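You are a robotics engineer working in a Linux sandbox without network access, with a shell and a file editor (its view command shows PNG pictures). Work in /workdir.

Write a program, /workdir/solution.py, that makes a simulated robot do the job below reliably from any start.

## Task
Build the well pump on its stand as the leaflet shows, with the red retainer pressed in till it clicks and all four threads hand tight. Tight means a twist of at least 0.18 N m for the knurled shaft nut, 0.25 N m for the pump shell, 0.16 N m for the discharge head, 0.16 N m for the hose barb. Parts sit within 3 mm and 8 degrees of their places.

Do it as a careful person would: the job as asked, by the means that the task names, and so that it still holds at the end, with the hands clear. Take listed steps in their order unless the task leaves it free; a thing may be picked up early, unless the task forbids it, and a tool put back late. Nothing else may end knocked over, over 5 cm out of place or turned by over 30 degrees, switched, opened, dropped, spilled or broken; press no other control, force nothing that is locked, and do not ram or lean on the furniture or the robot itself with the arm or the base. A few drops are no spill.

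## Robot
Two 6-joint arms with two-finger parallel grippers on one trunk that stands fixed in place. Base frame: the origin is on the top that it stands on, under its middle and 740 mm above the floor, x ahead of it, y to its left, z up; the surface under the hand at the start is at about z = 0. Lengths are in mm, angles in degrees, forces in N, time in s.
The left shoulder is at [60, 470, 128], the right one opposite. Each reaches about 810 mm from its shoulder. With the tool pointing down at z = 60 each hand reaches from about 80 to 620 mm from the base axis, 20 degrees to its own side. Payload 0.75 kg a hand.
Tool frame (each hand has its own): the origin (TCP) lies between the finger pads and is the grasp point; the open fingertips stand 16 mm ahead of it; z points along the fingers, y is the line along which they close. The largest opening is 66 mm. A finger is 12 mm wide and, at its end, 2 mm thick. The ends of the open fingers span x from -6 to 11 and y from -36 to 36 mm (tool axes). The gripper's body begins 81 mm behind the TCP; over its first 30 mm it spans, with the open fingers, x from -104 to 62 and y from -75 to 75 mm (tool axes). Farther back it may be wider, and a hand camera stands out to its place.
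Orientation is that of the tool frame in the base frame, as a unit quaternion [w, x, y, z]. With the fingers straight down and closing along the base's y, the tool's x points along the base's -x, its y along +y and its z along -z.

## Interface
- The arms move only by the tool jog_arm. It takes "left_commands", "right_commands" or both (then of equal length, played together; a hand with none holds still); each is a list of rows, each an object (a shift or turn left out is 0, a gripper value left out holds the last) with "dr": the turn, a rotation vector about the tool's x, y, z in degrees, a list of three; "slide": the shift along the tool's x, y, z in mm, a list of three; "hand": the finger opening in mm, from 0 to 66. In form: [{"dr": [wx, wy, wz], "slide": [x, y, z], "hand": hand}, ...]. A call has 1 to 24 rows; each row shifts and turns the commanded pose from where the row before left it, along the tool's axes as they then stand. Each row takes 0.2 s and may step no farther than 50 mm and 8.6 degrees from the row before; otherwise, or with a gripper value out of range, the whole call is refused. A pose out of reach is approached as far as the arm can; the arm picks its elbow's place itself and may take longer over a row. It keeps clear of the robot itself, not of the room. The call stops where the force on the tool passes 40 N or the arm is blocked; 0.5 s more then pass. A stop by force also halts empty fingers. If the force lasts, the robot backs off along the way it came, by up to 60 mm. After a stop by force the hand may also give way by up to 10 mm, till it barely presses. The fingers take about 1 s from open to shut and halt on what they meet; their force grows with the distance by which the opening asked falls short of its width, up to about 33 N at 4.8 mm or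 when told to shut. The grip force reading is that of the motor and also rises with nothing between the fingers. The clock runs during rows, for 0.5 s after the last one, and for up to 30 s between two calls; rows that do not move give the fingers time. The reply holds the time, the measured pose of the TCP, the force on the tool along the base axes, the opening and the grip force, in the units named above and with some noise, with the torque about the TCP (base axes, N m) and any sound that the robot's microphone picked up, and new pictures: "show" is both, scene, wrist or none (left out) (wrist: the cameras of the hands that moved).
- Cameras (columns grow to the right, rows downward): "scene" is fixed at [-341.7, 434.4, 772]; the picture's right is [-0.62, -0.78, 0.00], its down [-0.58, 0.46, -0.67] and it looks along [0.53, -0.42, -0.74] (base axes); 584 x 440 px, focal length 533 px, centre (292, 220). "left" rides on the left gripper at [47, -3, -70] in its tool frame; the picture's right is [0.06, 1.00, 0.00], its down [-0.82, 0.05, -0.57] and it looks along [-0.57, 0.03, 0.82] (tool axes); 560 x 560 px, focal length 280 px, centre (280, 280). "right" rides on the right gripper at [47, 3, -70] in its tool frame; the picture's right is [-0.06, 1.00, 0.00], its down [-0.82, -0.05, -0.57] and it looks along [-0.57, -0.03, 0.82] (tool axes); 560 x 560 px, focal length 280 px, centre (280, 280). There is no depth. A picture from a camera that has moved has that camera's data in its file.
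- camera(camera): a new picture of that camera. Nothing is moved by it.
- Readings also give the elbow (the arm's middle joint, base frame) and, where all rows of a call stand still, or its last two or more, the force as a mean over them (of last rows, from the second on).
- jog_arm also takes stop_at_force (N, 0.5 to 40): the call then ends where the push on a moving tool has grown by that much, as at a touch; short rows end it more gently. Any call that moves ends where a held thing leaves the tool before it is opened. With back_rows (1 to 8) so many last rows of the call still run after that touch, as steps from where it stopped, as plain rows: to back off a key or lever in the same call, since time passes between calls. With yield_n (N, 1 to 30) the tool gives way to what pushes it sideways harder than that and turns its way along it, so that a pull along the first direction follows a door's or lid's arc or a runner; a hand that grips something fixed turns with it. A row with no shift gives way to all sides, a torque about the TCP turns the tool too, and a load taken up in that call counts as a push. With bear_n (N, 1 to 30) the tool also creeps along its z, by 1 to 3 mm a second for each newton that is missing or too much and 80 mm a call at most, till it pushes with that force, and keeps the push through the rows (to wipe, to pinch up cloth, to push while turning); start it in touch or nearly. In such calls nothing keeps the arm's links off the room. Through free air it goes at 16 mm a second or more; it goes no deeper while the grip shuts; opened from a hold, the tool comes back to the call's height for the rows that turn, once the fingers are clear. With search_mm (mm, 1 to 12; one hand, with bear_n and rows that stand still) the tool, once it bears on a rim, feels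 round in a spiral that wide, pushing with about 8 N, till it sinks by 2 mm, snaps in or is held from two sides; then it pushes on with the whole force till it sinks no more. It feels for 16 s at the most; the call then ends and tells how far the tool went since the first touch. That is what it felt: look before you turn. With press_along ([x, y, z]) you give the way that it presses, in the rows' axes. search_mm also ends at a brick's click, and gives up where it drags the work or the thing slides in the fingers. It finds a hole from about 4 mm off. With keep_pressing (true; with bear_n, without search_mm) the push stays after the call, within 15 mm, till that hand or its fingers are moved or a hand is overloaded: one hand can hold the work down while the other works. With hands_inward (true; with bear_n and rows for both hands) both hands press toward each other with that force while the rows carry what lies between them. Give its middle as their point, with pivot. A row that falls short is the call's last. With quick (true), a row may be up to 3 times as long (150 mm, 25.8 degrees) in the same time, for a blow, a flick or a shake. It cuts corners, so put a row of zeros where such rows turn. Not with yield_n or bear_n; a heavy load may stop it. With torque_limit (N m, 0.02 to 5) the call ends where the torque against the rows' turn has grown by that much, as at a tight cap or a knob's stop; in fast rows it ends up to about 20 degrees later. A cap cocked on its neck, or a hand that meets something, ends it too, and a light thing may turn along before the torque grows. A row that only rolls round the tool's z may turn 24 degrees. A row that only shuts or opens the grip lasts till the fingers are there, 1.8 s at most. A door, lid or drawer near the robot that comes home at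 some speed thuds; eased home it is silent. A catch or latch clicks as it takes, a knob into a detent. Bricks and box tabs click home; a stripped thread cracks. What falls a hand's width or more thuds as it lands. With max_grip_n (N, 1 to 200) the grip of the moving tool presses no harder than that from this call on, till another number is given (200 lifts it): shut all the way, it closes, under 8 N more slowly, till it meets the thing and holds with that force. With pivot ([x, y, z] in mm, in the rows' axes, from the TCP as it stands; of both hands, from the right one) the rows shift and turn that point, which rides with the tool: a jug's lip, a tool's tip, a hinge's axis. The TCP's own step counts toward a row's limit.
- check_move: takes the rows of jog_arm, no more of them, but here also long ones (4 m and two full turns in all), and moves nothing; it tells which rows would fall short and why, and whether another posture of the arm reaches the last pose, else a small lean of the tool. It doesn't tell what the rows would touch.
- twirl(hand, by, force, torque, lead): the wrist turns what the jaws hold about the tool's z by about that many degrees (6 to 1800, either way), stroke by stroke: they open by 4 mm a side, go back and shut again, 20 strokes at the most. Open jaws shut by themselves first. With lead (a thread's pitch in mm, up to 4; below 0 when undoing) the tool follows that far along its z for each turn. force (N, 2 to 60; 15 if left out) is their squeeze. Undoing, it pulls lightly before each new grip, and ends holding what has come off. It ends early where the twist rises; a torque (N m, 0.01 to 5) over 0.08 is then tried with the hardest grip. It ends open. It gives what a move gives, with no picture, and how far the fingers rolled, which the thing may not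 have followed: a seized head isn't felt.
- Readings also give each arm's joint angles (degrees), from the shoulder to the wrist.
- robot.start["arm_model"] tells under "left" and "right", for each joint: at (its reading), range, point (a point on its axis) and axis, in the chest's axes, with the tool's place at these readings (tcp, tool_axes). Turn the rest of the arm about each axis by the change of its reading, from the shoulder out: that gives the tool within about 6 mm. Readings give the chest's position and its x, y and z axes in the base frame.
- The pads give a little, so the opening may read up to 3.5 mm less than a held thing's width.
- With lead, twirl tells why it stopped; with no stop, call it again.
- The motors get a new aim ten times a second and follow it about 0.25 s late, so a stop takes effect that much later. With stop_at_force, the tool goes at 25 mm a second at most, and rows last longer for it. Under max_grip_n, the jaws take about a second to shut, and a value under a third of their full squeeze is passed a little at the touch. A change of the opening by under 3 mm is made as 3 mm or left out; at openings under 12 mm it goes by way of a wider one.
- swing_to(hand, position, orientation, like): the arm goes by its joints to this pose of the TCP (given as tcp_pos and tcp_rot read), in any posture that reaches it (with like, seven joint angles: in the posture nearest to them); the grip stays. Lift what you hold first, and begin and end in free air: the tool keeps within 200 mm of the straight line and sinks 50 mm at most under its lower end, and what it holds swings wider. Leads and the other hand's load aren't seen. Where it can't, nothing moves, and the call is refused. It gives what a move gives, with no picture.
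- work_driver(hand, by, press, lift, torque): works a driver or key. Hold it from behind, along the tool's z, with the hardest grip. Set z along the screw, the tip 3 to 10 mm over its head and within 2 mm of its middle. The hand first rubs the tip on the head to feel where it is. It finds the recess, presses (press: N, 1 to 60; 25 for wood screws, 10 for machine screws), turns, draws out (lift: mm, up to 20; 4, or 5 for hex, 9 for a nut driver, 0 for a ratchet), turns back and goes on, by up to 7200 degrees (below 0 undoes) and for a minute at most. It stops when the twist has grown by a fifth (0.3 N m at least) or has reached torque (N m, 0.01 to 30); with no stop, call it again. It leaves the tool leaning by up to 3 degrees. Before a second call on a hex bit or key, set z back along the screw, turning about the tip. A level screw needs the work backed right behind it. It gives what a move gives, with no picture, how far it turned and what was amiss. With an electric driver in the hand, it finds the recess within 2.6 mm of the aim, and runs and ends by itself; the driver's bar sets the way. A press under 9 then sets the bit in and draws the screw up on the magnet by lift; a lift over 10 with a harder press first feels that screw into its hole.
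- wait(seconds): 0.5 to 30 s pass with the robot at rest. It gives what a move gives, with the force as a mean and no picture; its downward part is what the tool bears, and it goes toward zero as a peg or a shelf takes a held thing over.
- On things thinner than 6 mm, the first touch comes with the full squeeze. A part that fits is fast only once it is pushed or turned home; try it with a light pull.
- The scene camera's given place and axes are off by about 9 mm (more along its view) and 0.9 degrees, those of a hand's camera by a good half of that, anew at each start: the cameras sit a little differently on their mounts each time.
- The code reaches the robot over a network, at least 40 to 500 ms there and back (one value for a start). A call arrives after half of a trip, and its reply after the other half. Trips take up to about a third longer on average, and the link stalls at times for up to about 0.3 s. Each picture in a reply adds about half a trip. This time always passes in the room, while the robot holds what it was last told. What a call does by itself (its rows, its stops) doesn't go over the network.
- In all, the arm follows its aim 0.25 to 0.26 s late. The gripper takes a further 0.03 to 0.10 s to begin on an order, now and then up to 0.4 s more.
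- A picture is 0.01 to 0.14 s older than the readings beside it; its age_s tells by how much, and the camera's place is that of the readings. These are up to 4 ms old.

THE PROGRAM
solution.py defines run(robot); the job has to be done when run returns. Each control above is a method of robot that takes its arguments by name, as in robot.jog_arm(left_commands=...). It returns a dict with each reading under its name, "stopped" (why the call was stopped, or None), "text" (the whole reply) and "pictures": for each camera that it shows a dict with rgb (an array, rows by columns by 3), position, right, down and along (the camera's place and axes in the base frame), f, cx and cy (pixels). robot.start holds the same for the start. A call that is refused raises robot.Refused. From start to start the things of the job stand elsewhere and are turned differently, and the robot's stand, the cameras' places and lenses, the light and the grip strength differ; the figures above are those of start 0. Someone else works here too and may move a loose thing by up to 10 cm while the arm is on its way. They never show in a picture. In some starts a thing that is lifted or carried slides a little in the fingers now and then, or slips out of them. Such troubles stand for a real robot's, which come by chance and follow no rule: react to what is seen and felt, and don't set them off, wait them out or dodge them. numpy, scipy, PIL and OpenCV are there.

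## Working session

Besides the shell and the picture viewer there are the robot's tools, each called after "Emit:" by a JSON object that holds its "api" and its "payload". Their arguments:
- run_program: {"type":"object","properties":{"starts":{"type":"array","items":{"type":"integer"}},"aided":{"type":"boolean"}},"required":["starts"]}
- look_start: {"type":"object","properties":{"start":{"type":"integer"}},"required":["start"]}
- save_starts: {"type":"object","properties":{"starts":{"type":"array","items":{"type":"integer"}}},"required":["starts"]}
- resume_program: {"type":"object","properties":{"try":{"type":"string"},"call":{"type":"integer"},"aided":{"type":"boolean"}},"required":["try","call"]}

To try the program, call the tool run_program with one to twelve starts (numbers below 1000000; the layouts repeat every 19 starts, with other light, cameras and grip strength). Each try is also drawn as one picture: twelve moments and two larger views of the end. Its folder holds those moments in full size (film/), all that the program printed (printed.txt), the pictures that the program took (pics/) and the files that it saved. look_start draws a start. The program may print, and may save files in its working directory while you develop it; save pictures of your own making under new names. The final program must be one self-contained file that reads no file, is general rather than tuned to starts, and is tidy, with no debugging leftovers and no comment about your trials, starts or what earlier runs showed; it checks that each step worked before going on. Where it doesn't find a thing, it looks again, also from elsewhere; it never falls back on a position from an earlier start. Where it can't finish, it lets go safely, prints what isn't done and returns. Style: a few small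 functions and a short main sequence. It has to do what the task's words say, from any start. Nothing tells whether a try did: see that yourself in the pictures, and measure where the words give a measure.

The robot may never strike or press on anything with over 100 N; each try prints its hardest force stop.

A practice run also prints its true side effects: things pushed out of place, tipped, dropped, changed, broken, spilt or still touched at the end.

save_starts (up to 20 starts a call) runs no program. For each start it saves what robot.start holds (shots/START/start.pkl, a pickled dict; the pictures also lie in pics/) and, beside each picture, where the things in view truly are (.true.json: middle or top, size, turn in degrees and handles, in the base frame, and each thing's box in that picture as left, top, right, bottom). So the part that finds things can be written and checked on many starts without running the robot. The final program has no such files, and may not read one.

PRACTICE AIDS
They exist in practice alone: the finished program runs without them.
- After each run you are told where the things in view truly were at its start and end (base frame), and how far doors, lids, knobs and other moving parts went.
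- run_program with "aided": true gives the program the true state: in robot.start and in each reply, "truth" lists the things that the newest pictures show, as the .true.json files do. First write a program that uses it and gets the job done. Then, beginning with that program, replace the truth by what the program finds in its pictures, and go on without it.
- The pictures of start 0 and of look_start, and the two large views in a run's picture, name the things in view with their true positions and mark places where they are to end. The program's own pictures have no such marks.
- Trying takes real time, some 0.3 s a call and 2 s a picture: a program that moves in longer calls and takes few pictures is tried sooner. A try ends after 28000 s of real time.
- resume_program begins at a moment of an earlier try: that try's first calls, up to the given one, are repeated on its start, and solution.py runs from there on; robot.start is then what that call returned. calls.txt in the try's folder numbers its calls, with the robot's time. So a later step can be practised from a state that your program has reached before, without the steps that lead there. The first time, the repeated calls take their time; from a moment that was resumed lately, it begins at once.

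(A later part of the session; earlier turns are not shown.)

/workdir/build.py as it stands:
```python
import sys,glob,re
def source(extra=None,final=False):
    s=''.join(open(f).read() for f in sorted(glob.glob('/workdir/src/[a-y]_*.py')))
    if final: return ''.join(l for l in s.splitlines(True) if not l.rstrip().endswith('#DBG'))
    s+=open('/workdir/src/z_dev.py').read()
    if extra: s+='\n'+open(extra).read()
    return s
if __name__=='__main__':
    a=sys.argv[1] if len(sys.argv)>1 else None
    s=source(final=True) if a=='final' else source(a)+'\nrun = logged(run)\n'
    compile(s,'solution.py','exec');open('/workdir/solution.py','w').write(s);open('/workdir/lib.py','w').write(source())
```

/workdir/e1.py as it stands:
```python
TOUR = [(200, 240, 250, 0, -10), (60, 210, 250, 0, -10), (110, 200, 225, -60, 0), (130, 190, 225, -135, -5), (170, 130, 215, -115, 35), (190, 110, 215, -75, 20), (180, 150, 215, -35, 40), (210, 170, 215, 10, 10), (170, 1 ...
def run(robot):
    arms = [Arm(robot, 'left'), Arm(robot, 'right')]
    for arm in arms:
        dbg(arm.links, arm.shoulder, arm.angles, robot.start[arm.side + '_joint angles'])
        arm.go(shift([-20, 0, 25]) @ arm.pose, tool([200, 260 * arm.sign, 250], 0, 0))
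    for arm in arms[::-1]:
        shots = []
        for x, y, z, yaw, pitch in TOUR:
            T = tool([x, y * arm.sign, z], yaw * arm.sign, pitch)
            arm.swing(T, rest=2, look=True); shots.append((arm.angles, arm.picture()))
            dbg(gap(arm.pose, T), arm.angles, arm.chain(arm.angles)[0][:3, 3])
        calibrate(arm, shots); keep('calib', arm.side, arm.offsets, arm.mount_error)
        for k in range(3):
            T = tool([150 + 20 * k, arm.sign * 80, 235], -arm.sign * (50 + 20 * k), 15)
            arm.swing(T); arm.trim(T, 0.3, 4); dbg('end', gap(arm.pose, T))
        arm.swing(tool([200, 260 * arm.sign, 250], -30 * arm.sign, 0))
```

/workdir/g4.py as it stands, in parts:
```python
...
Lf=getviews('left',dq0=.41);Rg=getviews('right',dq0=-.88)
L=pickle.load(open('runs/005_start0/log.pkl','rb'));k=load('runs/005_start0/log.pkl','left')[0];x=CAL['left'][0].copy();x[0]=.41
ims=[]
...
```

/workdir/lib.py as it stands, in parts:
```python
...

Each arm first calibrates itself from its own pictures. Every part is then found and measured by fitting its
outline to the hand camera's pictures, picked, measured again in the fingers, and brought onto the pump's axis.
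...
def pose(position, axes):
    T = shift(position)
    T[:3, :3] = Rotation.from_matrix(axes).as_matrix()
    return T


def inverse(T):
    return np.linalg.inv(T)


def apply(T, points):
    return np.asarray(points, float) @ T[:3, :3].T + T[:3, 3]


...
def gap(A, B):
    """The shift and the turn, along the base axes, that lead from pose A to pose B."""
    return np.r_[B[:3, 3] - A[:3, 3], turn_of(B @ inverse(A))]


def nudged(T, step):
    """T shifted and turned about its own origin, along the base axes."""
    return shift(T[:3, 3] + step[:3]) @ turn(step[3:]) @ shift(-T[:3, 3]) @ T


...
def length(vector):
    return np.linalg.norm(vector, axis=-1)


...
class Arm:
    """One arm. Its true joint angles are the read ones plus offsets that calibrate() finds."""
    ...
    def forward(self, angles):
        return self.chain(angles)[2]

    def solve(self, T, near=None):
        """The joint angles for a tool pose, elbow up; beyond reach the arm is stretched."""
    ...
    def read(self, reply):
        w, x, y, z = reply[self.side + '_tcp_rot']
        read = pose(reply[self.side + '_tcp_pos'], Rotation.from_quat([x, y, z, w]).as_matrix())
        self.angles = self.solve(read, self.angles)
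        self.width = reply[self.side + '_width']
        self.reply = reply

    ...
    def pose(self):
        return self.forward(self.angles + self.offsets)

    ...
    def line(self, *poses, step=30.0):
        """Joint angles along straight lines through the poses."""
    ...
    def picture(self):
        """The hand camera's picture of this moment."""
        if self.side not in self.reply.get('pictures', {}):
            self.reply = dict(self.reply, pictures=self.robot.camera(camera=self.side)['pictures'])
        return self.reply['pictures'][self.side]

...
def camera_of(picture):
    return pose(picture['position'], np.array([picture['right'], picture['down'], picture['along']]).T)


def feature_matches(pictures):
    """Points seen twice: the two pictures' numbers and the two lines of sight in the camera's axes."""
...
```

View /workdir/tmp/m.png

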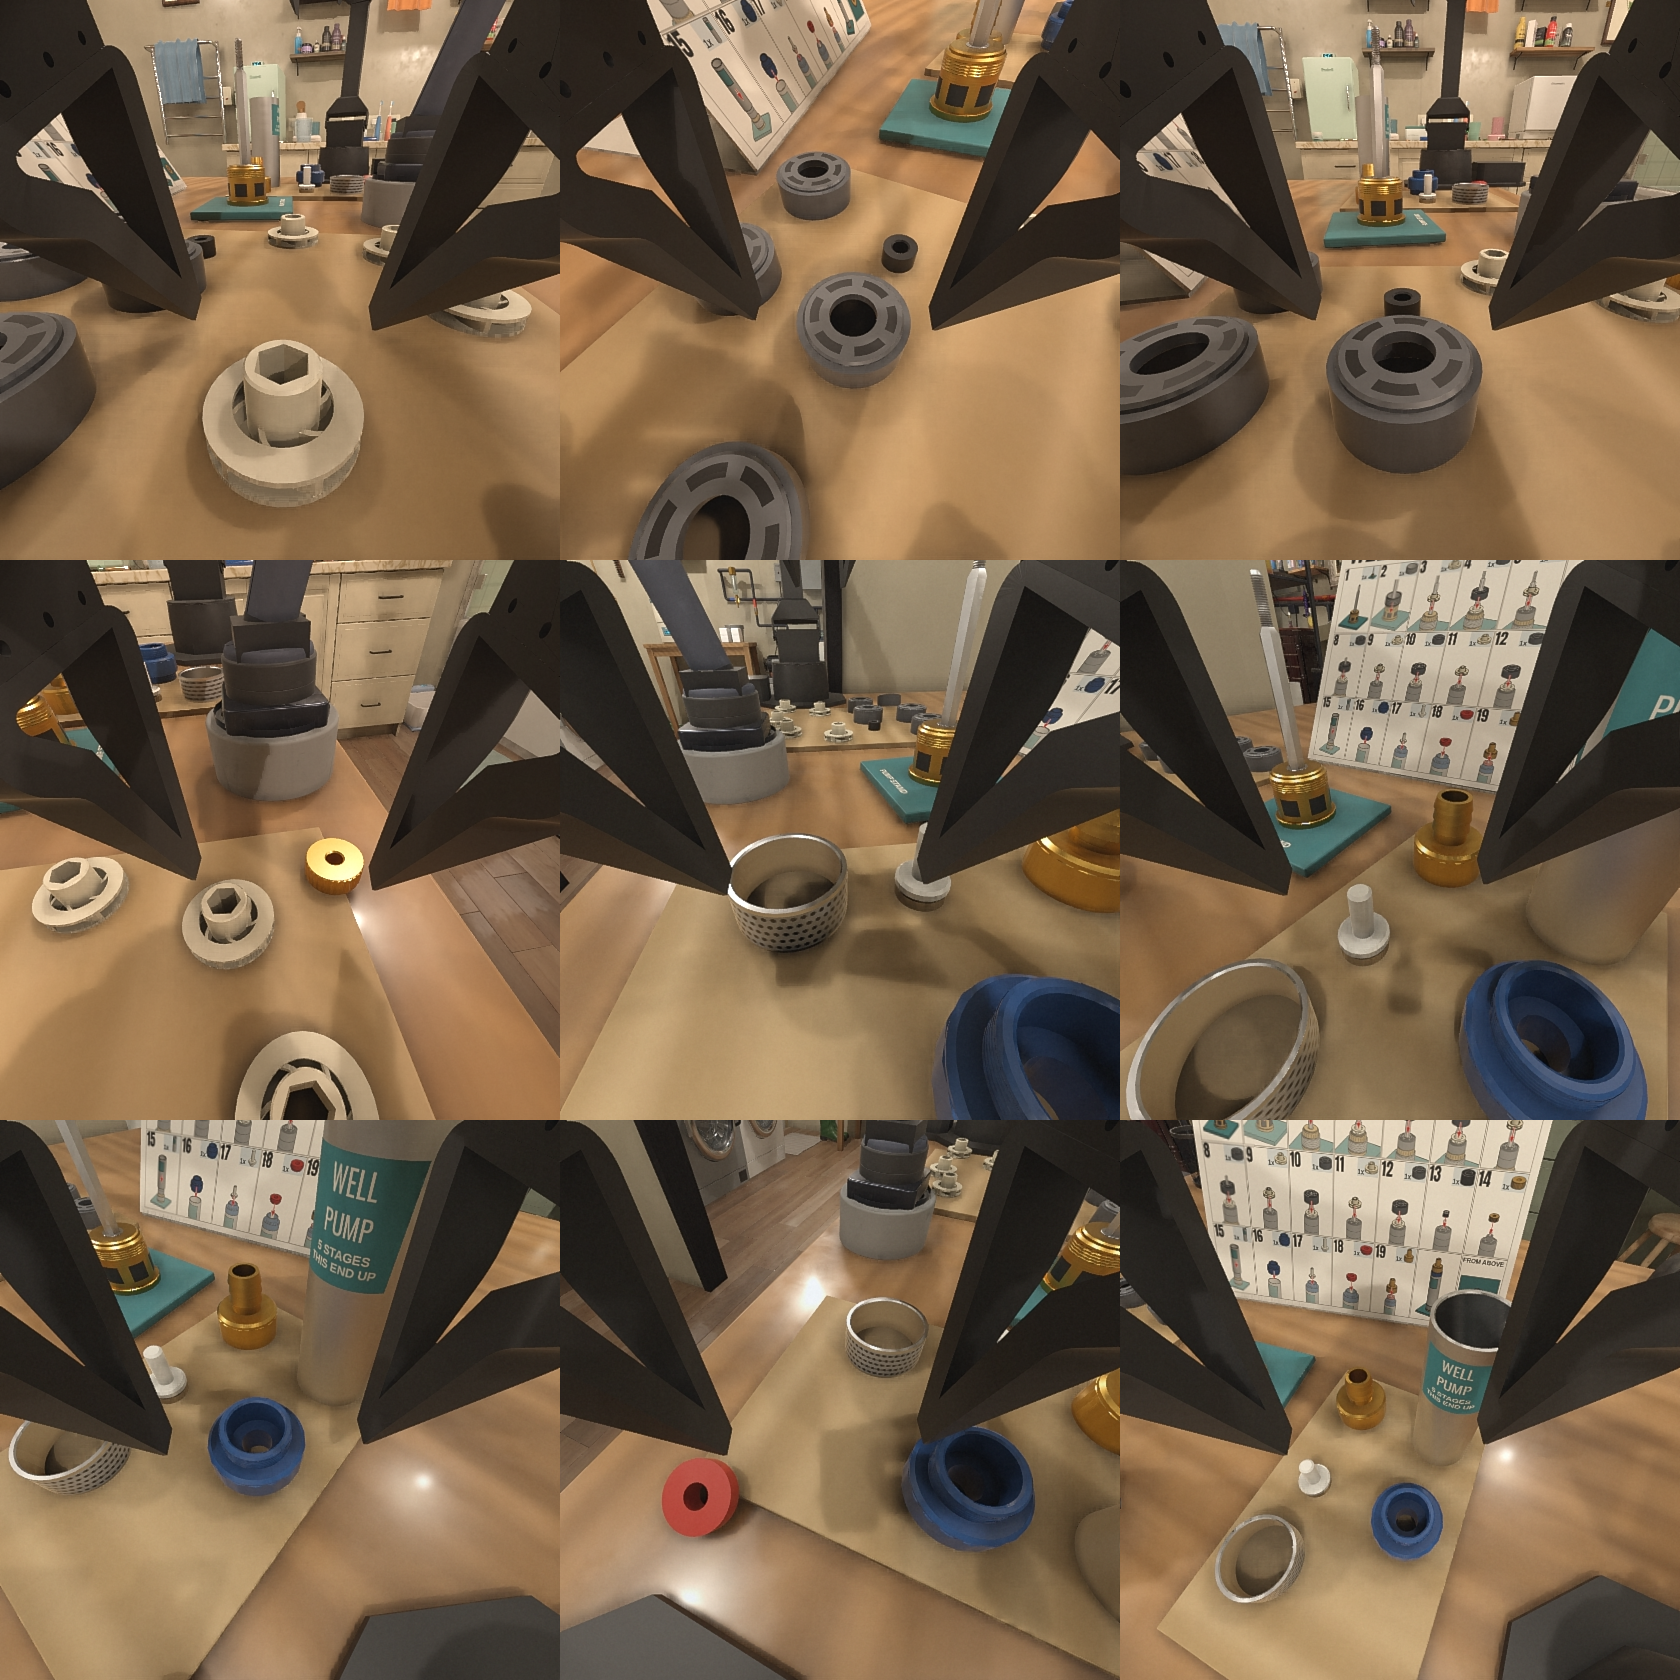

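```bash
cd /workdir && cat > src/d_view.py <<'E'

# ---------------------------------------------------------------- seeing

def finger_corners(width, side):
    """The corners of one finger in the tool frame."""
    return np.array([[3 + along * (5 + 0.3 * back), side * (width / 2 + 0.08 * back + out * (2 + 0.42 * back)),
                      15.5 - back] for back in (0, 52) for along in (-1, 1) for out in (0, 1)])


class View:
    """A hand camera's picture with the camera's true pose."""

    def __init__(self, arm, angles, width, picture):
        self.tool = arm.forward(angles + arm.offsets)
        self.camera = self.tool @ arm.mount_error @ inverse(arm.forward(angles)) @ camera_of(picture)
        self.eye, self.f = self.camera[:3, 3], picture['f']
        self.centre = np.array([picture['cx'], picture['cy']]) - 0.5
        self.rgb = picture['rgb']  #DBG
        red, green, blue = np.log(cv2.GaussianBlur(picture['rgb'].astype(np.float32), (0, 0), 0.7) + 16).transpose(2, 0, 1)
        self.colour = np.dstack([(red + green + blue) / 3, 2 * (red - green), 2 * (green - blue)])
        self.slopes = [cv2.Sobel(self.colour, -1, *order, ksize=1, scale=0.5) for order in ((1, 0), (0, 1))]
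        covered = np.zeros(red.shape, np.uint8)
        for side in (-1, 1):
            corners = self.project(apply(self.tool, finger_corners(width, side)))
            cv2.fillConvexPoly(covered, cv2.convexHull(corners.round().astype(np.int32)), 1)
        self.clear = 1 - cv2.dilate(covered, np.ones((9, 9), np.uint8), borderValue=1).astype(np.float32)

    def project(self, points):
        local = (points - self.eye) @ self.camera[:3, :3]
        return local[..., :2] / np.maximum(local[..., 2:], 1) * self.f + self.centre

    @staticmethod
    def sample(image, pixels):
        flat = np.clip(pixels, -9, 9999).astype(np.float32).reshape(-1, pixels.shape[-2], 2)
        return cv2.remap(image, flat, None, cv2.INTER_LINEAR).reshape(pixels.shape[:-1] + image.shape[2:])

    def edge(self, pixels, normals):
        """How strongly the picture changes across a line at these pixels, and not along it."""
        by_column, by_row = (self.sample(slope, pixels) for slope in self.slopes)
        across = length(by_column * normals[..., :1] + by_row * normals[..., 1:])
        along = length(by_column * normals[..., 1:] - by_row * normals[..., :1])
        return across - along


def circle(radius, height, count):
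    angles = np.arange(count) * 2 * np.pi / count
    return np.c_[radius * np.cos(angles), radius * np.sin(angles), np.full(count, height)]


def polygon(corners, count):
    """Points on the sides of a closed polygon, each with its side's direction."""
    sides = np.roll(corners, -1, axis=0) - corners
    shares = (np.arange(count) + 0.5)[:, None, None] / count
    return np.c_[(corners + shares * sides).reshape(-1, 3), np.tile(sides / length(sides)[:, None], (count, 1))]


class Shape:
    """A solid of revolution about z, given by closed profiles of (radius, height), with straight edges if any."""

    def __init__(self, profiles, edges=np.zeros((0, 6))):
        self.profiles, self.edges = [np.array(profile, float) for profile in profiles], edges
        corners = np.vstack(self.profiles)
        self.radius, self.height = corners.max(0)
        self.solid = np.zeros((int(4 * self.height) + 9, int(4 * self.radius) + 5), np.uint8)
        for profile in self.profiles:
            cv2.fillPoly(self.solid, [(4 * profile + (0, 4)).round().astype(np.int32)], 1)
        self.solid = cv2.erode(self.solid, np.ones((3, 3), np.uint8))
        rings = np.vstack([circle(r, z, int(14 + 1.6 * r)) for r, z in np.unique(corners, axis=0) if r > 0])
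        self.marks = np.vstack([np.c_[rings, np.cross(Z, rings) / length(rings[:, :2])[:, None]], edges])
        self.walls = np.array([(a[0], z) for profile in self.profiles for a, b in zip(profile, profile[1:])
                               if a[0] == b[0] > 0 and b[1] > a[1] for z in np.arange(a[1] + 1.5, b[1] - 1, 2)])

    def outline(self, eye):
        """The points of the edges and the contour that an eye at this place sees, with their directions."""
        radius, height = self.walls.T
        half = np.arccos(np.minimum(radius / (length(eye[:2]) + 1e-9), 1))
        contour = [np.c_[radius * np.cos(a), radius * np.sin(a), height, np.tile(Z, (len(a), 1))][half > 0.1]
                   for a in (np.arctan2(eye[1], eye[0]) + half, np.arctan2(eye[1], eye[0]) - half)]
        marks = np.vstack([self.marks] + contour)
        sight = (eye - marks[:, :3]) / length(eye - marks[:, :3])[:, None]
        probes = marks[:, None, :3] + sight[:, None] * np.geomspace(1, 2 * self.radius + self.height, 70)[:, None]
        hidden = View.sample(self.solid, 4 * np.stack([length(probes[..., :2]), probes[..., 2] + 1], -1)).any(1)
        return marks[~hidden, :3], marks[~hidden, 3:]


def sightings(shape, T, views):
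    """For each view that shows the shape at T: its edge points from T's origin, and their normals in the picture."""
    for view in views:
        points, directions = shape.outline(apply(inverse(T), view.eye))
        points, directions = points @ T[:3, :3].T, directions @ T[:3, :3].T
        pixels = view.project(points + T[:3, 3])
        along = view.project(points + T[:3, 3] + 0.1 * directions) - pixels
        seen = view.sample(view.clear, pixels[None])[0] > 0.9
        if seen.sum() > 12:
            yield view, points[seen], (along[:, ::-1] * (1, -1) / (length(along)[:, None] + 1e-9))[seen]


def search(shape, T, views, spread, rounds=4, count=250):
    """The pose round about T at which the shape's edges lie best on those of the pictures."""
    chance = np.random.default_rng(0)
    for _ in range(rounds):
        steps = chance.uniform(-1, 1, (count, 6)) * spread * (np.arange(count) > 0)[:, None]
        turns = Rotation.from_rotvec(steps[:, 3:], degrees=True).as_matrix()
        score = np.zeros(count)
        for view, points, normals in sightings(shape, T, views):
            pixels = view.project(points @ turns.transpose(0, 2, 1) + (T[:3, 3] + steps[:, :3])[:, None])
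            score += np.tanh(view.edge(pixels, normals) / 0.06).sum(1)
        T, spread = nudged(T, steps[score.argmax()]), np.asarray(spread) * 0.55
    return T


def refine(shape, T, views, spread):
    """Draws the shape's edges onto the nearest ones of the pictures; spread tells how far T may be off.

    Returns the pose and the share of the edges that were found.
    """
    start, support = T, 0.0
    for reach in (3.0, 2.0, 1.5, 1.2, 1.0):
        offsets = np.linspace(-2, 2, 21) * reach
        normal, pull = np.diag(np.maximum(spread, 1e-3) ** -2.0), np.zeros(6)
        pull, found = -normal @ gap(start, T), []
        for view, points, normals in sightings(shape, T, views):
            pixels = view.project(points + T[:3, 3])
            edge = view.edge(pixels[:, None] + offsets[:, None] * normals[:, None], normals[:, None])
            peaks = np.pad((edge[:, 1:-1] >= edge[:, :-2]) & (edge[:, 1:-1] > edge[:, 2:]), ((0, 0), (1, 1)))
            rank = peaks * np.tanh(edge / 0.05) / (1 + (offsets / reach) ** 2) ** 2
            best = np.clip(rank.argmax(1), 1, 19)
            low, top, high = (edge[np.arange(len(best)), best + k] for k in (-1, 0, 1))
            miss = offsets[best] + 0.1 * reach * np.clip((high - low) / np.maximum(2 * top - low - high, 1e-6), -1, 1)
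            weight = np.maximum(rank.max(1), 0) / (2 * reach) ** 2
            moves = np.concatenate([np.broadcast_to(np.eye(3)[:, None], (3, len(points), 3)),
                                    np.cross(np.eye(3)[:, None], points) * np.pi / 180])
            J = ((view.project(points + T[:3, 3] + 0.01 * moves) - pixels) * normals).sum(-1).T * 100
            normal, pull = normal + J.T @ (J * weight[:, None]), pull + J.T @ (weight * miss)
            found.append(rank.max(1))
        if found:
            T, support = nudged(T, np.linalg.solve(normal, pull)), np.concatenate(found).mean()
    return T, support
E
cat > dv.py <<'E'
"""offline helpers"""
import pickle,sys,json,glob,re
import lib
from lib import *
class FakeRobot:
    def __init__(s,start): s.start=start
def load(run):
    L=pickle.load(open(run+'/log.pkl','rb'));D=pickle.load(open(run+'/data.pkl','rb'))
    arms={s:Arm(FakeRobot(L[0][2]),s) for s in('left','right')}
    for d in D:
        if d[1]=='calib': arms[d[2]].offsets,arms[d[2]].mount_error=d[3],d[4]
    return L,D,arms
class Lazy:
    def __init__(s,*a): s.a=a
    def __call__(s): return View(*s.a)
def shots(L,arm,lo=1,hi=1e9):
    out={};arm.angles=np.zeros(6)
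    for i,(n,k,r) in enumerate(L):
        if arm.side+'_tcp_pos' in r: arm.read(r)
        if lo<=i<=hi and arm.side in r.get('pictures',{}): out[i]=Lazy(arm,arm.angles.copy(),arm.width,r['pictures'][arm.side])
    return out
def truth(s):
    T={}
    for f in glob.glob(f'shots/{s}/pics/*.true.json'):
        for t in json.load(open(f))['things']: T[(t['name'],tuple(t['centre']))]=t
    return list(T.values())
def crop(view,shape,T,size=300,draw=True,pad=1.3,others=()):
    c=apply(T,[0,0,shape.height/2]);u=view.project(c);R=np.hypot(shape.radius,shape.height/2)*pad*view.f/max(((c-view.eye)@view.camera[:3,2]),30)
    s=size/2/R;M=np.array([[-s,0,size/2+s*u[0]],[0,-s,size/2+s*u[1]]])
    im=cv2.warpAffine(view.rgb,M,(size,size),flags=cv2.INTER_CUBIC)[...,::-1].copy()
    if draw:
        for sh,TT,col in ((shape,T,(0,255,0)),)+tuple(others):
          for v,p,n in sightings(sh,TT,[view]):
            for q in v.project(p+TT[:3,3])@M[:,:2].T+M[:,2]: cv2.circle(im,tuple((q*16).round().astype(int)),10,col,-1,cv2.LINE_AA,4)
    return im
def label(im,t): cv2.putText(im,t,(3,14),0,.45,(0,0,0),3);cv2.putText(im,t,(3,14),0,.45,(255,255,255),1);return im
def tile(ims,cols,out='tmp/m.png'):
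    h=max(i.shape[0] for i in ims);w=max(i.shape[1] for i in ims);W=np.zeros((h*((len(ims)+cols-1)//cols),w*cols,3),np.uint8)
    for j,i in enumerate(ims): W[h*(j//cols):h*(j//cols)+i.shape[0],w*(j%cols):w*(j%cols)+i.shape[1]]=i
    cv2.imwrite(out,W)
def plane(v,o,a,b,ra,rb,s,grid=10):
    A,B=np.meshgrid(np.arange(ra[0],ra[1],1/s),np.arange(rb[1],rb[0],-1/s))
    uv=v.project(np.array(o)+A[...,None]*a+B[...,None]*b).astype(np.float32)
    im=cv2.remap(v.rgb,uv[...,0],uv[...,1],cv2.INTER_CUBIC)[...,::-1].copy()
    if grid:
        for g in range(-500,500,grid):
            if ra[0]<g<ra[1]: x=int(round((g-ra[0])*s));im[::4,x]=(0,255,0);cv2.putText(im,str(g),(x-8,10),0,.35,(0,255,255))
            if rb[0]<g<rb[1]: y=int(round((rb[1]-g)*s));im[y,::4]=(0,255,0);cv2.putText(im,str(g),(0,y+3),0,.35,(0,255,255))
    return im
def sideview(v,T,r,z0,z1,s,grid=5):
    d=v.eye-T[:3,3];a=np.cross(T[:3,2],d);a/=length(a);return plane(v,T[:3,3],a,T[:3,2],(-r,r),(z0,z1),s,grid)
E
python build.py e1.py && cat > t1.py <<'E'
from dv import *
ims=[]
for s in (0,11,14):
  L,D,A=load(f'runs/006_start{s}')
  for side in A:
    v=list(shots(L,A[side]).values())[2]()
    im=v.rgb.astype(float);im[v.clear<.5]=im[v.clear<.5]*.8+(0,60,0);ims.append(im.clip(0,255).astype(np.uint8)[::-1,::-1,::-1])
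tile(ims,3)
E
python t1.py
```

```text
(no output)
```

View /workdir/tmp/m.png

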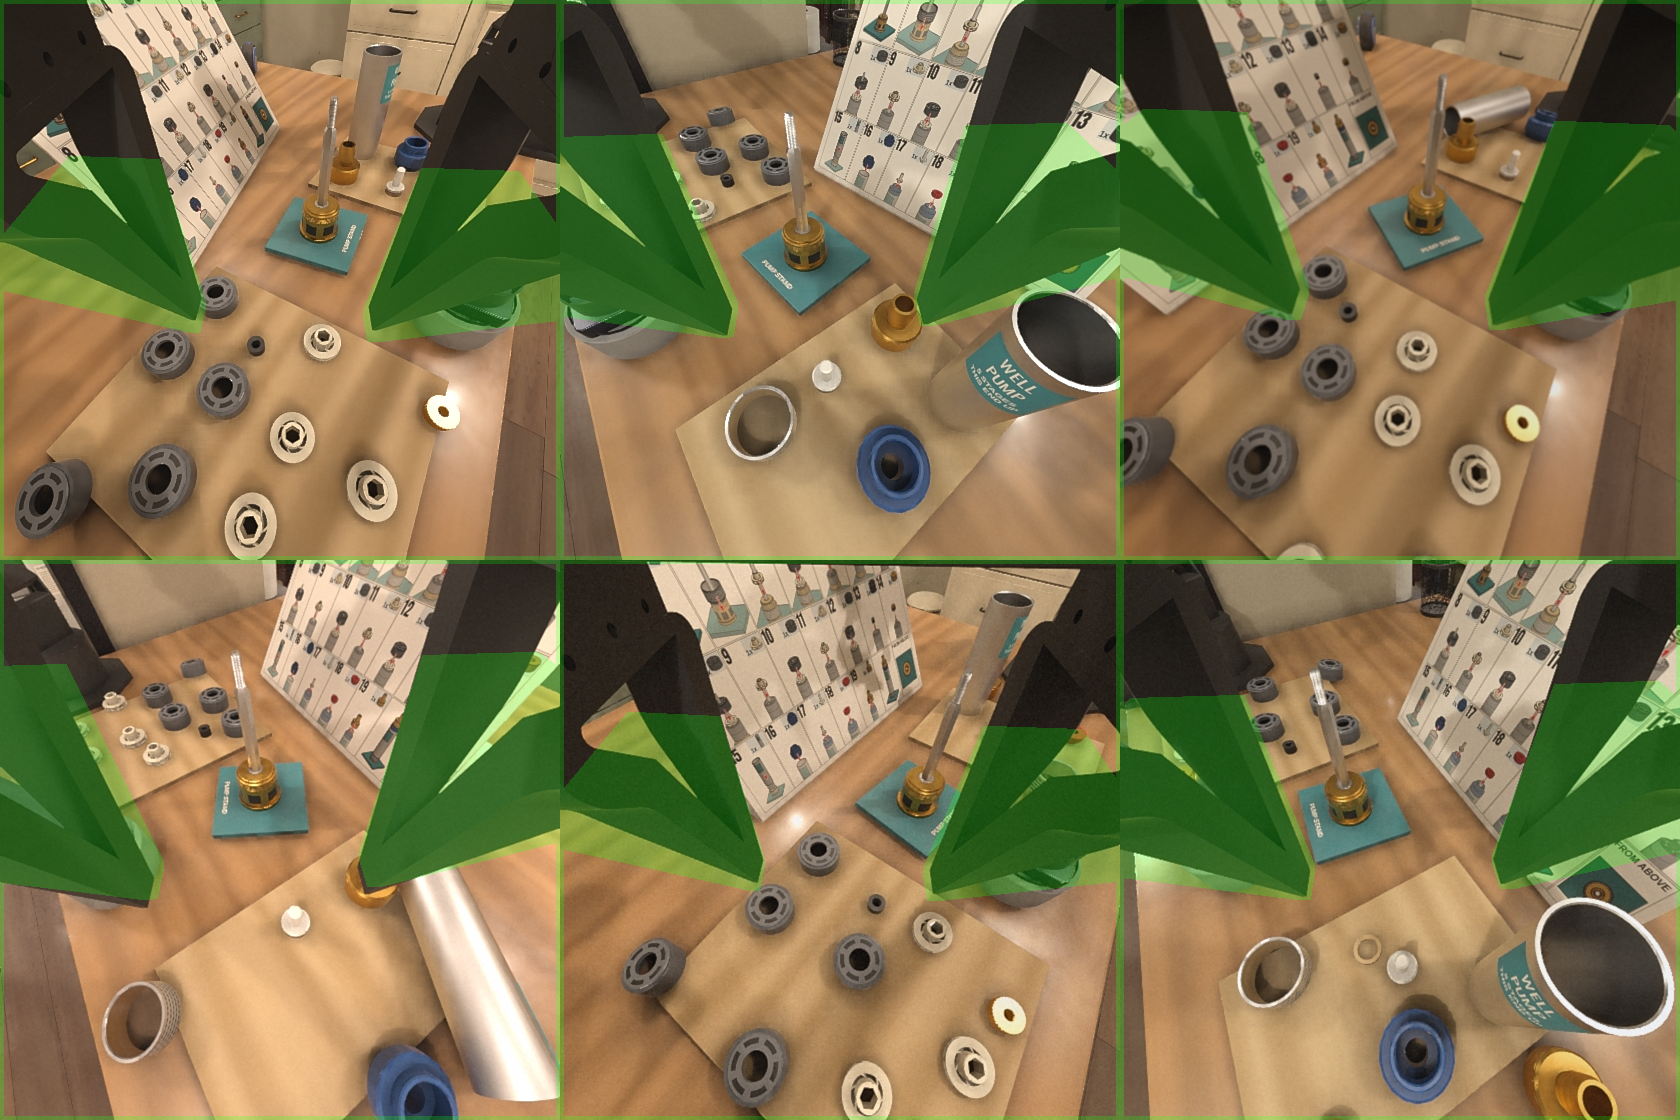

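```bash
cd /workdir && cat > t1.py <<'E'
from dv import *
ims=[]
for s in (0,11,14,4):
  L,D,A=load(f'runs/006_start{s}')
  for side in A:
    V=[x() for x in shots(L,A[side]).values()];v=V[0]
    im=np.percentile([x.rgb for x in V],75,axis=0);im=(255*(im/255)**.55).astype(np.uint8)
    x0,y0,k=130,190,2.6
    im=cv2.resize(im[y0:y0+130,x0:x0+300],None,fx=k,fy=k,interpolation=cv2.INTER_CUBIC)[...,::-1].copy()
    for sd in(-1,1):
        c=(v.project(apply(v.tool,finger_corners(66,sd)))+.5-(x0,y0))*k
        for a,b in((0,4),(2,6),(3,7),(0,2),(2,3)): cv2.line(im,tuple(c[a].astype(int)),tuple(c[b].astype(int)),(0,255,0),1,cv2.LINE_AA)
    ims.append(label(im[::-1,::-1].copy(),f'{s} {side} w{A[side].width}'))
tile(ims,2)
E
python t1.py
```

```text
(no output)
```

View /workdir/tmp/m.png

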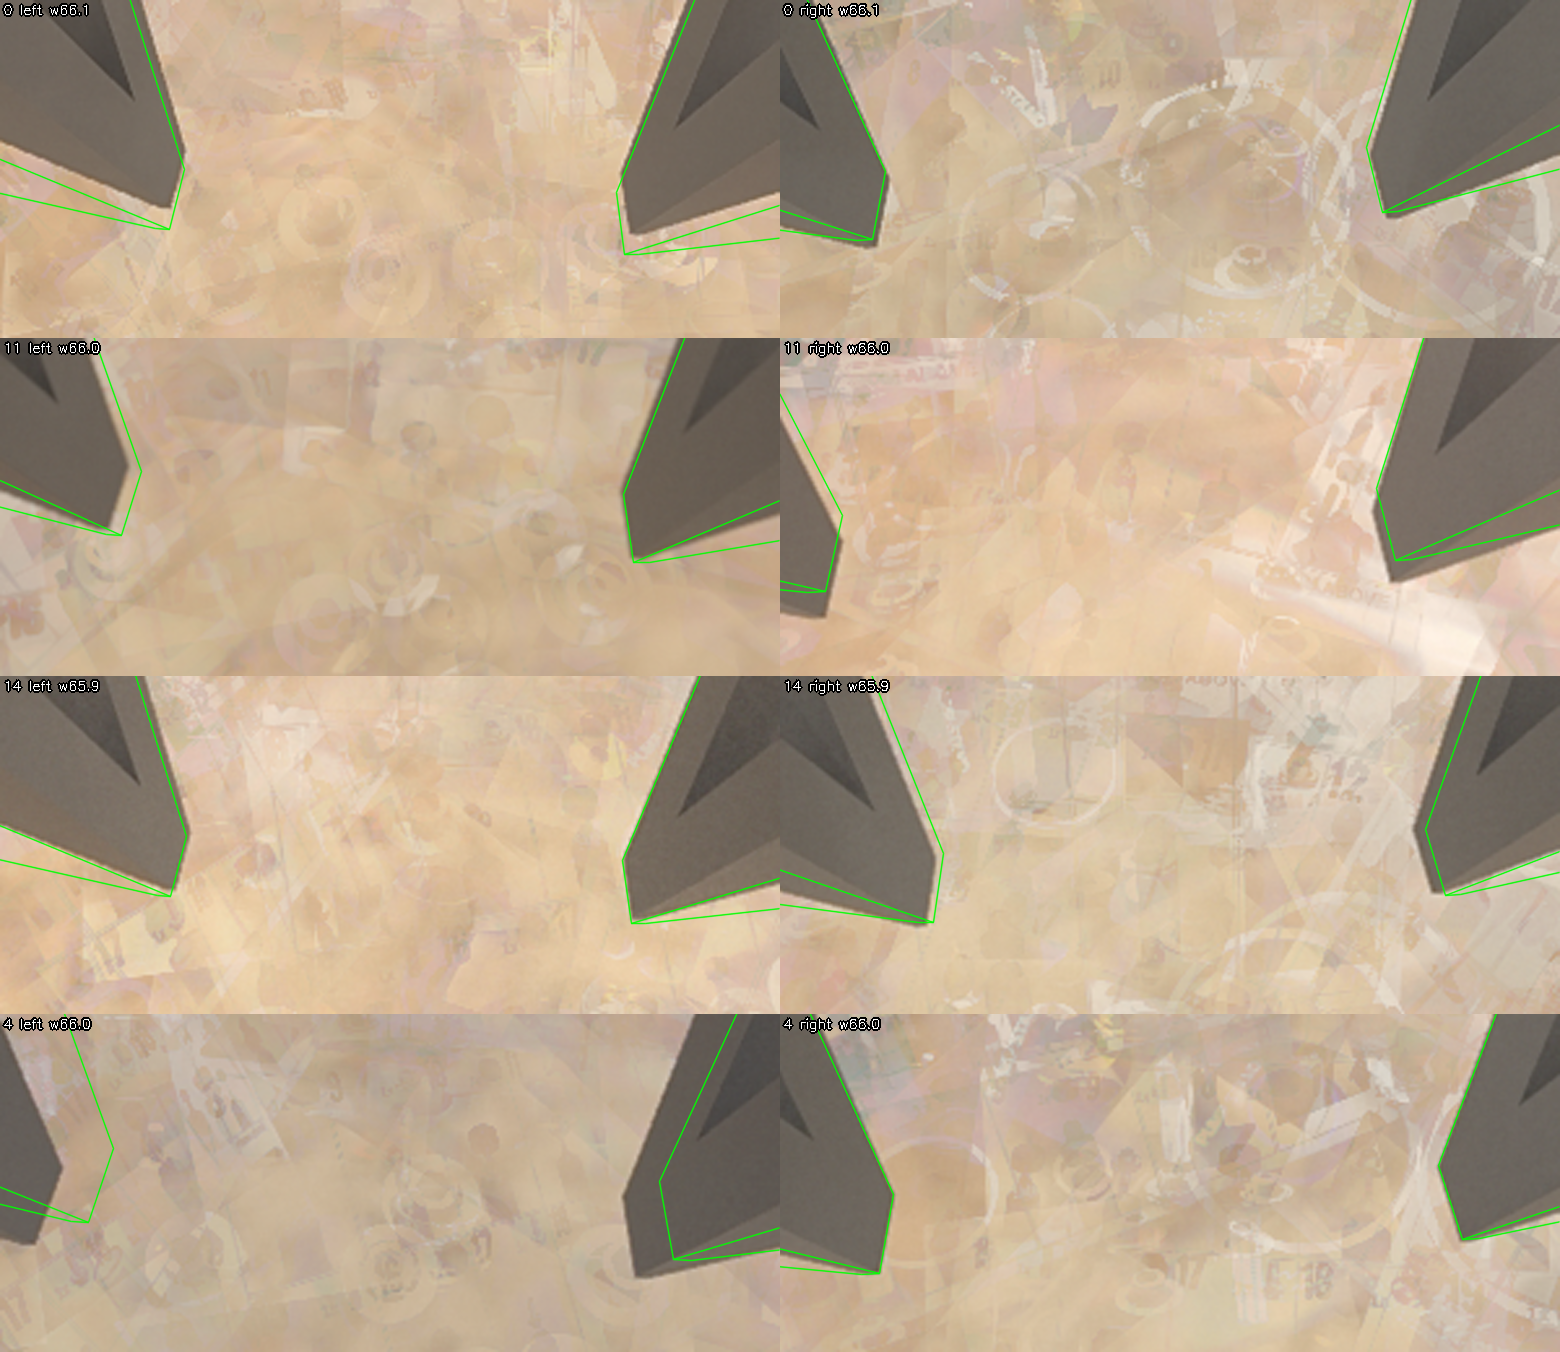

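```bash
cd /workdir && cat > t1.py <<'E'
from dv import *
from scipy.optimize import least_squares
class Wire:
    def __init__(s,marks): s.marks=marks
    def outline(s,eye): return s.marks[:,:3],s.marks[:,3:]
def seg(a,b,n):
    a,b=np.array(a,float),np.array(b,float);t=(np.arange(n)+.5)[:,None]/n
    return np.c_[a+t*(b-a),np.tile((b-a)/length(b-a),(n,1))]
def fingers(w,k1=.3,k2=.3,k3=.12):
    m=[]
    for s in(-1,1):
        h=w/2
        m+=[seg((-1,s*h,15.5),(7,s*h,15.5),10),seg((-2-k1*2,s*(h+.16),13.5),(-2-k1*30,s*(h+2.4),-14.5),20),seg((8+k2*2,s*(h+k3*2),13.5),(8+k2*16,s*(h+k3*16),-.5),14)]
    return Wire(np.vstack(m))
out=[]
for s in (0,1,4,6,11,12,14,18):
  L,D,A=load(f'runs/006_start{s}')
  for side in A:
    a=A[side];sh=list(shots(L,a).values());v=sh[0].a
    pic=dict(v[3],rgb=np.percentile([x.a[3]['rgb'] for x in sh],75,axis=0).astype(np.uint8))
    view=View(a,v[1],v[2],pic);view.clear[:]=1;W=fingers(66,k3=.2)
    T=search(W,view.tool,[view],np.array([7,7,7,0,0,0.]),rounds=5,count=3000)
    T,sup=refine(W,T,[view],np.array([5,5,5,1e-3,1e-3,1e-3]))
    E=inverse(view.tool)@T
    print(s,side,'cal',a.mount_error[:3,3].round(1),'finger off',E[:3,3].round(1),'mount by fingers',(a.mount_error[:3,3]-E[:3,3]).round(1),round(sup,2),a.offsets.round(1))
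E
python t1.py
```

```text
0 left cal [  5.2   0.9 -11.3] finger off [-2.  -0.3 -1.9] mount by fingers [ 7.2  1.2 -9.4] 0.73 [-0.   0.4 -0.1  1.5  0.1  1.6]
0 right cal [ 1.6 -5.2 -1.7] finger off [ 0.8 -0.5  0.9] mount by fingers [ 0.8 -4.6 -2.6] 0.71 [-0.   0.2  0.  -0.1  1.2  2.6]
1 left cal [-0.1  0.8 -5. ] finger off [ 1.9 -0.1  2.2] mount by fingers [-2.   0.8 -7.2] 0.65 [ 0.  -0.3 -0.1  1.2  2.2  1.7]
1 right cal [-1.2 -0.2 -4. ] finger off [-1.2  2.7  1. ] mount by fingers [-0.  -2.9 -5. ] 0.54 [ 0.   0.2 -0.1  1.3 -0.7 -3.2]
4 left cal [-3.9 -0.1 11.3] finger off [ 3.1  5.3 -0.1] mount by fingers [-7.  -5.4 11.4] 0.64 [-0.  -0.4 -0.  -0.5  0.2 -0.6]
4 right cal [-4.6 -1.3  8.4] finger off [-0.2 -0.   0.6] mount by fingers [-4.4 -1.2  7.9] 0.66 [-0.  -0.3 -0.2  1.1 -1.4  4.5]
6 left cal [-4.3 -1.3  9.7] finger off [-0.5 -1.4  0.2] mount by fingers [-3.8  0.1  9.5] 0.51 [ 0.  -0.1 -0.3  0.8  2.2  2.2]
6 right cal [3.1 2.8 0.1] finger off [ 0.2 -2.   2.1] mount by fingers [ 2.9  4.8 -2. ] 0.7 [ 0.   0.3  0.  -2.3  0.1 -0.8]
11 left cal [ 3.2 -2.3  2.4] finger off [ 0.5  0.9 -1.9] mount by fingers [ 2.7 -3.2  4.3] 0.68 [ 0.   0.3 -0.1 -2.   1.1  2.6]
11 right cal [-3.7 -5.9  6.2] finger off [1.8 0.5 2.6] mount by fingers [-5.5 -6.4  3.6] 0.69 [ 0.  -0.1 -0.2  4.   1.5  0.1]
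12 left cal [1.9 3.6 0. ] finger off [ 0.6 -1.4  0.6] mount by fingers [ 1.4  5.  -0.6] 0.65 [-0.   0.1 -0.1  1.  -2.4  0.7]
12 right cal [ 0.4 -1.6 -0.1] finger off [-0.1  1.1  1.3] mount by fingers [ 0.5 -2.7 -1.4] 0.68 [-0.   0.2  0.1 -1.6  1.6  0.5]
14 left cal [  8.1   1.3 -15.2] finger off [-1.  -0.4  0.6] mount by fingers [  9.1   1.7 -15.8] 0.71 [-0.   0.  -0.1 -2.   2.5 -1.6]
14 right cal [ 1.6  1.3 -1.4] finger off [-0.6  1.5  1.1] mount by fingers [ 2.2 -0.2 -2.5] 0.58 [ 0.   0.3  0.4  1.7  1.9 -3.9]
18 left cal [-8.4  1.3  7.9] finger off [ 0.8 -1.3  0.3] mount by fingers [-9.2  2.7  7.6] 0.66 [-0.   0.1  0.1  1.3  1.9 -2.3]
18 right cal [-0.6 -3.5 -3.5] finger off [1.3 1.3 1.8] mount by fingers [-1.9 -4.8 -5.3] 0.67 [-0.  -0.  -0.2  1.7 -0.2 -0.4]
```

```bash
cd /workdir && cat > t2.py <<'E'
from dv import *
exec(open('t1.py').read().split('out=[]')[0])
import os
def cal(arm,shots,M,prior,sd,extra=None):
    first,second,rays_a,rays_b=M
    mounts = [inverse(arm.forward(angles)) @ camera_of(picture) for angles, picture in shots]
    n=len(shots)
    def misses(values):
        error = nudged(np.eye(4), values[6:12])
        cameras = np.array([nudged(arm.forward(angles + values[:6]) @ error @ mount,values[12+6*i:18+6*i] if extra else np.zeros(6))
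                            for i,((angles, _), mount) in enumerate(zip(shots, mounts))])
        a = np.einsum('nij,nj->ni', cameras[first, :3, :3], rays_a)
        b = np.einsum('nij,nj->ni', cameras[second, :3, :3], rays_b)
        base = cameras[first, :3, 3] - cameras[second, :3, 3]
        line_a = np.einsum('nji,nj->ni', cameras[first, :3, :2], np.cross(base, b))
        line_b = np.einsum('nji,nj->ni', cameras[second, :3, :2], np.cross(base, a))
        return shots[0][1]['f'] * (np.cross(base, b) * a).sum(1) / np.hypot(length(line_a), length(line_b) + 1e-6)
    expected = np.array([0.01, 0.5, 0.5, 2, 2, 2, sd,sd,sd, 0.5, 0.5, 0.5]+(extra*n if extra else []))
    pairs = first * len(shots) + second
    share = np.minimum(1, 40 / np.bincount(pairs)[pairs])
    mean=np.zeros(len(expected));mean[6:9]=prior;values=mean.copy()
    for scale in (10, 10, 8, 5, 3, 2, 1.5, 1, 1, 0.7, 0.7, 0.7):
        miss = misses(values)
        J = np.array([(misses(values + d) - miss) * 1e3 for d in np.eye(len(values)) * 1e-3]).T
        weight = share / (2 * scale * (1 + (miss / scale) ** 2)) ** 2
        normal = J.T @ (J * weight[:, None]) + np.diag(expected ** -2.0)
        values -= np.linalg.solve(normal, J.T @ (weight * miss) + (values-mean) / expected ** 2)
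    return values,(abs(miss)<1).sum(),np.median(abs(miss)[abs(miss)<2]).round(2)
if __name__=='__main__':
 for s in (0,1,4,6,11,14):
  L,D,A=load(f'runs/006_start{s}')
  for side in A:
    a=A[side];sh=list(shots(L,a).values());v=sh[0].a;a.mount_error=np.eye(4)
    pic=dict(v[3],rgb=np.percentile([x.a[3]['rgb'] for x in sh],75,axis=0).astype(np.uint8))
    view=View(a,v[1],v[2],pic);view.clear[:]=1;W=fingers(66,k3=.2)
    T=search(W,view.tool,[view],np.array([18,18,18,0,0,0.]),rounds=6,count=20000)
    T,sup=refine(W,T,[view],np.array([5,5,5,1e-3,1e-3,1e-3]))
    m=-(inverse(view.tool)@T)[:3,3]
    S=[(x.a[1],x.a[3]) for x in sh];M=feature_matches([p for _,p in S])
    print(s,side,m.round(1),round(sup,2))
    for pr,sd,ex in((0*m,5,None),(m,5,None),(m,.3,None),(m,.3,[1,1,1,.2,.2,.2])):
        v,n,med=cal(a,S,M,pr,sd,ex);print('   ',v[1:12].round(1),n,med, v[12:].reshape(-1,6).std(0).round(2) if ex else '')
E
time python t2.py
```

```text
0 left [ 7.2  1.1 -9.4] 0.74
    [  0.4  -0.1   1.5   0.1   1.6   5.2   0.9 -11.3   0.    0.    0.1] 722 0.4 
    [ 0.1 -0.1  1.4  0.1  1.6  7.1  1.2 -9.6  0.  -0.4  0.1] 789 0.25 
    [ 0.1 -0.1  1.4  0.1  1.6  7.3  1.1 -9.4 -0.  -0.4  0.1] 788 0.24 
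    [ 0.1 -0.   1.4  0.1  1.5  7.2  1.1 -9.4 -0.  -0.4  0.1] 800 0.22 [0.08 0.1  0.23 0.01 0.02 0.01]
0 right [ 0.7 -4.8 -2.4] 0.7
    [ 0.2  0.  -0.1  1.2  2.6  1.6 -5.2 -1.7  0.4 -0.3  0.2] 808 0.19 
    [ 0.2  0.  -0.1  1.2  2.5  1.6 -5.3 -1.8  0.3 -0.3  0.2] 811 0.21 
    [ 0.3  0.  -0.1  1.2  2.6  1.  -5.  -2.4  0.4 -0.2  0.1] 808 0.25 
    [ 0.   0.1 -0.2  1.3  2.5  0.8 -4.8 -2.4  0.4 -0.1  0.1] 814 0.18 [0.16 0.19 0.12 0.01 0.03 0.03]
1 left [-2.1  0.8 -7.3] 0.69
    [-0.3 -0.1  1.2  2.2  1.7 -0.1  0.8 -5.  -0.   0.2  0.1] 771 0.27 
    [ 0.  -0.2  1.3  2.3  1.7 -1.2  0.6 -6.7 -0.   0.4  0.1] 782 0.2 
    [ 0.1 -0.2  1.3  2.3  1.7 -1.8  0.8 -7.3  0.   0.5  0.1] 776 0.22 
    [-0.1  0.1  1.3  2.2  1.7 -2.   0.8 -7.3  0.   0.5  0.1] 785 0.17 [0.11 0.13 0.15 0.02 0.03 0.02]
1 right [-0.1 -2.9 -5.3] 0.61
    [ 0.2 -0.1  1.3 -0.7 -3.2 -1.2 -0.2 -4.   0.1  0.1 -0.2] 926 0.26 
    [ 0.3 -0.1  1.3 -0.6 -3.2 -1.6 -0.9 -4.3 -0.   0.1 -0.2] 933 0.23 
    [-0.1 -0.2  1.2 -0.5 -3.3 -0.5 -2.8 -5.1 -0.2 -0.  -0.2] 918 0.22 
    [ 0.1 -0.2  1.3 -0.5 -3.3 -0.2 -2.8 -5.2 -0.2 -0.1 -0.2] 937 0.16 [0.23 0.25 0.19 0.02 0.04 0.03]
4 left [-7.  -5.2 11.9] 0.67
    [-0.4 -0.  -0.5  0.2 -0.6 -3.9 -0.1 11.3  0.7 -0.2 -0. ] 691 0.62 
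    [-0.2  0.1 -0.6  0.2 -1.  -6.4 -4.8 12.2  0.2  0.2 -0.1] 1003 0.23 
    [-0.2  0.2 -0.5  0.2 -0.9 -6.8 -5.4 11.9  0.1  0.3 -0.1] 998 0.23 
    [-0.2  0.1 -0.5  0.3 -1.  -6.9 -5.3 11.9  0.1  0.2 -0.1] 1010 0.19 [0.23 0.2  0.13 0.02 0.03 0.01]
4 right [-4.5 -1.3  7.9] 0.67
    [-0.3 -0.2  1.1 -1.4  4.5 -4.6 -1.3  8.4 -0.   0.1  0.3] 1377 0.21 
    [-0.4 -0.1  1.1 -1.4  4.4 -4.5 -1.8  8.6 -0.1  0.1  0.3] 1356 0.24 
    [-0.3 -0.2  1.1 -1.4  4.4 -4.7 -1.1  8.1  0.   0.1  0.3] 1384 0.19 
    [-0.2 -0.1  1.1 -1.4  4.4 -4.5 -1.2  7.9 -0.   0.1  0.3] 1396 0.16 [0.14 0.15 0.25 0.03 0.03 0.02]
6 left [-3.9  0.1  9.8] 0.55
    [-0.1 -0.3  0.8  2.2  2.2 -4.3 -1.3  9.7 -0.4 -0.2  0.1] 946 0.3 
    [ 0.  -0.3  0.8  2.2  2.2 -4.4 -1.3  9.7 -0.4 -0.2  0.1] 950 0.32 
    [-0.1 -0.4  0.8  2.2  2.2 -4.  -0.   9.9 -0.2 -0.3  0.1] 951 0.26 
    [-0.  -0.2  0.8  2.1  2.2 -3.9  0.1  9.8 -0.1 -0.2  0.1] 962 0.2 [0.14 0.05 0.11 0.02 0.02 0.03]
6 right [ 2.9  4.8 -2. ] 0.71
    [ 0.3  0.  -2.3  0.1 -0.8  3.1  2.8  0.1  0.1 -0.1 -0.1] 930 0.21 
    [ 0.3 -0.  -2.3  0.1 -0.8  3.2  4.   0.5  0.3 -0.1 -0. ] 941 0.21 
    [ 0.1  0.1 -2.4  0.1 -0.8  2.9  4.6 -1.7  0.4 -0.   0. ] 908 0.34 
    [ 0.2  0.1 -2.3  0.2 -0.8  2.8  4.7 -2.   0.3 -0.  -0. ] 947 0.19 [0.15 0.34 0.23 0.04 0.02 0.04]
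11 left [ 2.6 -3.3  4.3] 0.69
    [ 0.3 -0.1 -2.   1.1  2.6  3.2 -2.3  2.4  0.  -0.2  0.2] 1659 0.21 
    [ 0.3 -0.1 -2.   1.1  2.6  3.3 -2.6  2.6 -0.  -0.2  0.2] 1652 0.21 
    [ 0.2  0.1 -2.1  0.9  2.7  3.  -3.2  4.  -0.1 -0.2  0.1] 1644 0.28 
    [ 0.1  0.1 -2.   0.9  2.5  2.6 -3.2  4.2 -0.1 -0.   0.1] 1666 0.18 [0.12 0.24 0.18 0.03 0.04 0.03]
11 right [-5.5 -6.5  3.7] 0.69
    [-0.1 -0.2  4.   1.5  0.1 -3.7 -5.9  6.2  0.2 -0.2  0. ] 878 0.31 
    [-0.  -0.3  4.   1.5 -0.  -4.7 -6.9  5.6  0.  -0.2 -0. ] 921 0.27 
    [ 0.1 -0.3  4.   1.6  0.1 -5.5 -6.7  4.   0.   0.  -0.1] 894 0.35 
    [-0.1  0.   3.8  1.6 -0.1 -5.5 -6.6  3.8  0.1 -0.2 -0. ] 925 0.21 [0.27 0.25 0.14 0.05 0.01 0.02]
14 left [  9.3   1.7 -15.7] 0.69
    [  0.   -0.1  -2.    2.5  -1.6   8.1   1.3 -15.2   0.1   0.5  -0.1] 926 0.47 
    [ -0.3  -0.3  -2.    2.8  -1.8  10.6   2.  -14.8   0.1   0.2  -0.1] 1083 0.34 
    [ -0.2  -0.2  -1.9   2.8  -1.8   9.5   1.6 -15.7   0.1   0.4  -0. ] 1067 0.35 
    [ -0.2   0.   -1.9   2.6  -1.7   9.3   1.7 -15.7   0.1   0.3  -0.1] 1102 0.17 [0.19 0.19 0.19 0.03 0.03 0.04]
14 right [ 2.2 -0.1 -2.6] 0.6
    [ 0.3  0.4  1.7  1.9 -3.9  1.6  1.3 -1.4 -0.2 -0.1 -0.2] 1088 0.24 
    [ 0.2  0.5  1.7  1.8 -3.9  1.7  1.6 -1.3 -0.2 -0.1 -0.2] 1082 0.24 
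    [ 0.1  0.2  1.7  2.1 -3.9  1.9  0.1 -2.3 -0.4 -0.1 -0.3] 1080 0.3 
    [ 0.1  0.2  1.8  2.  -3.9  2.1  0.  -2.6 -0.3 -0.1 -0.3] 1093 0.17 [0.21 0.22 0.1  0.04 0.03 0.03]
real	0m45.937s
user	1m5.229s
sys	0m2.169s
```

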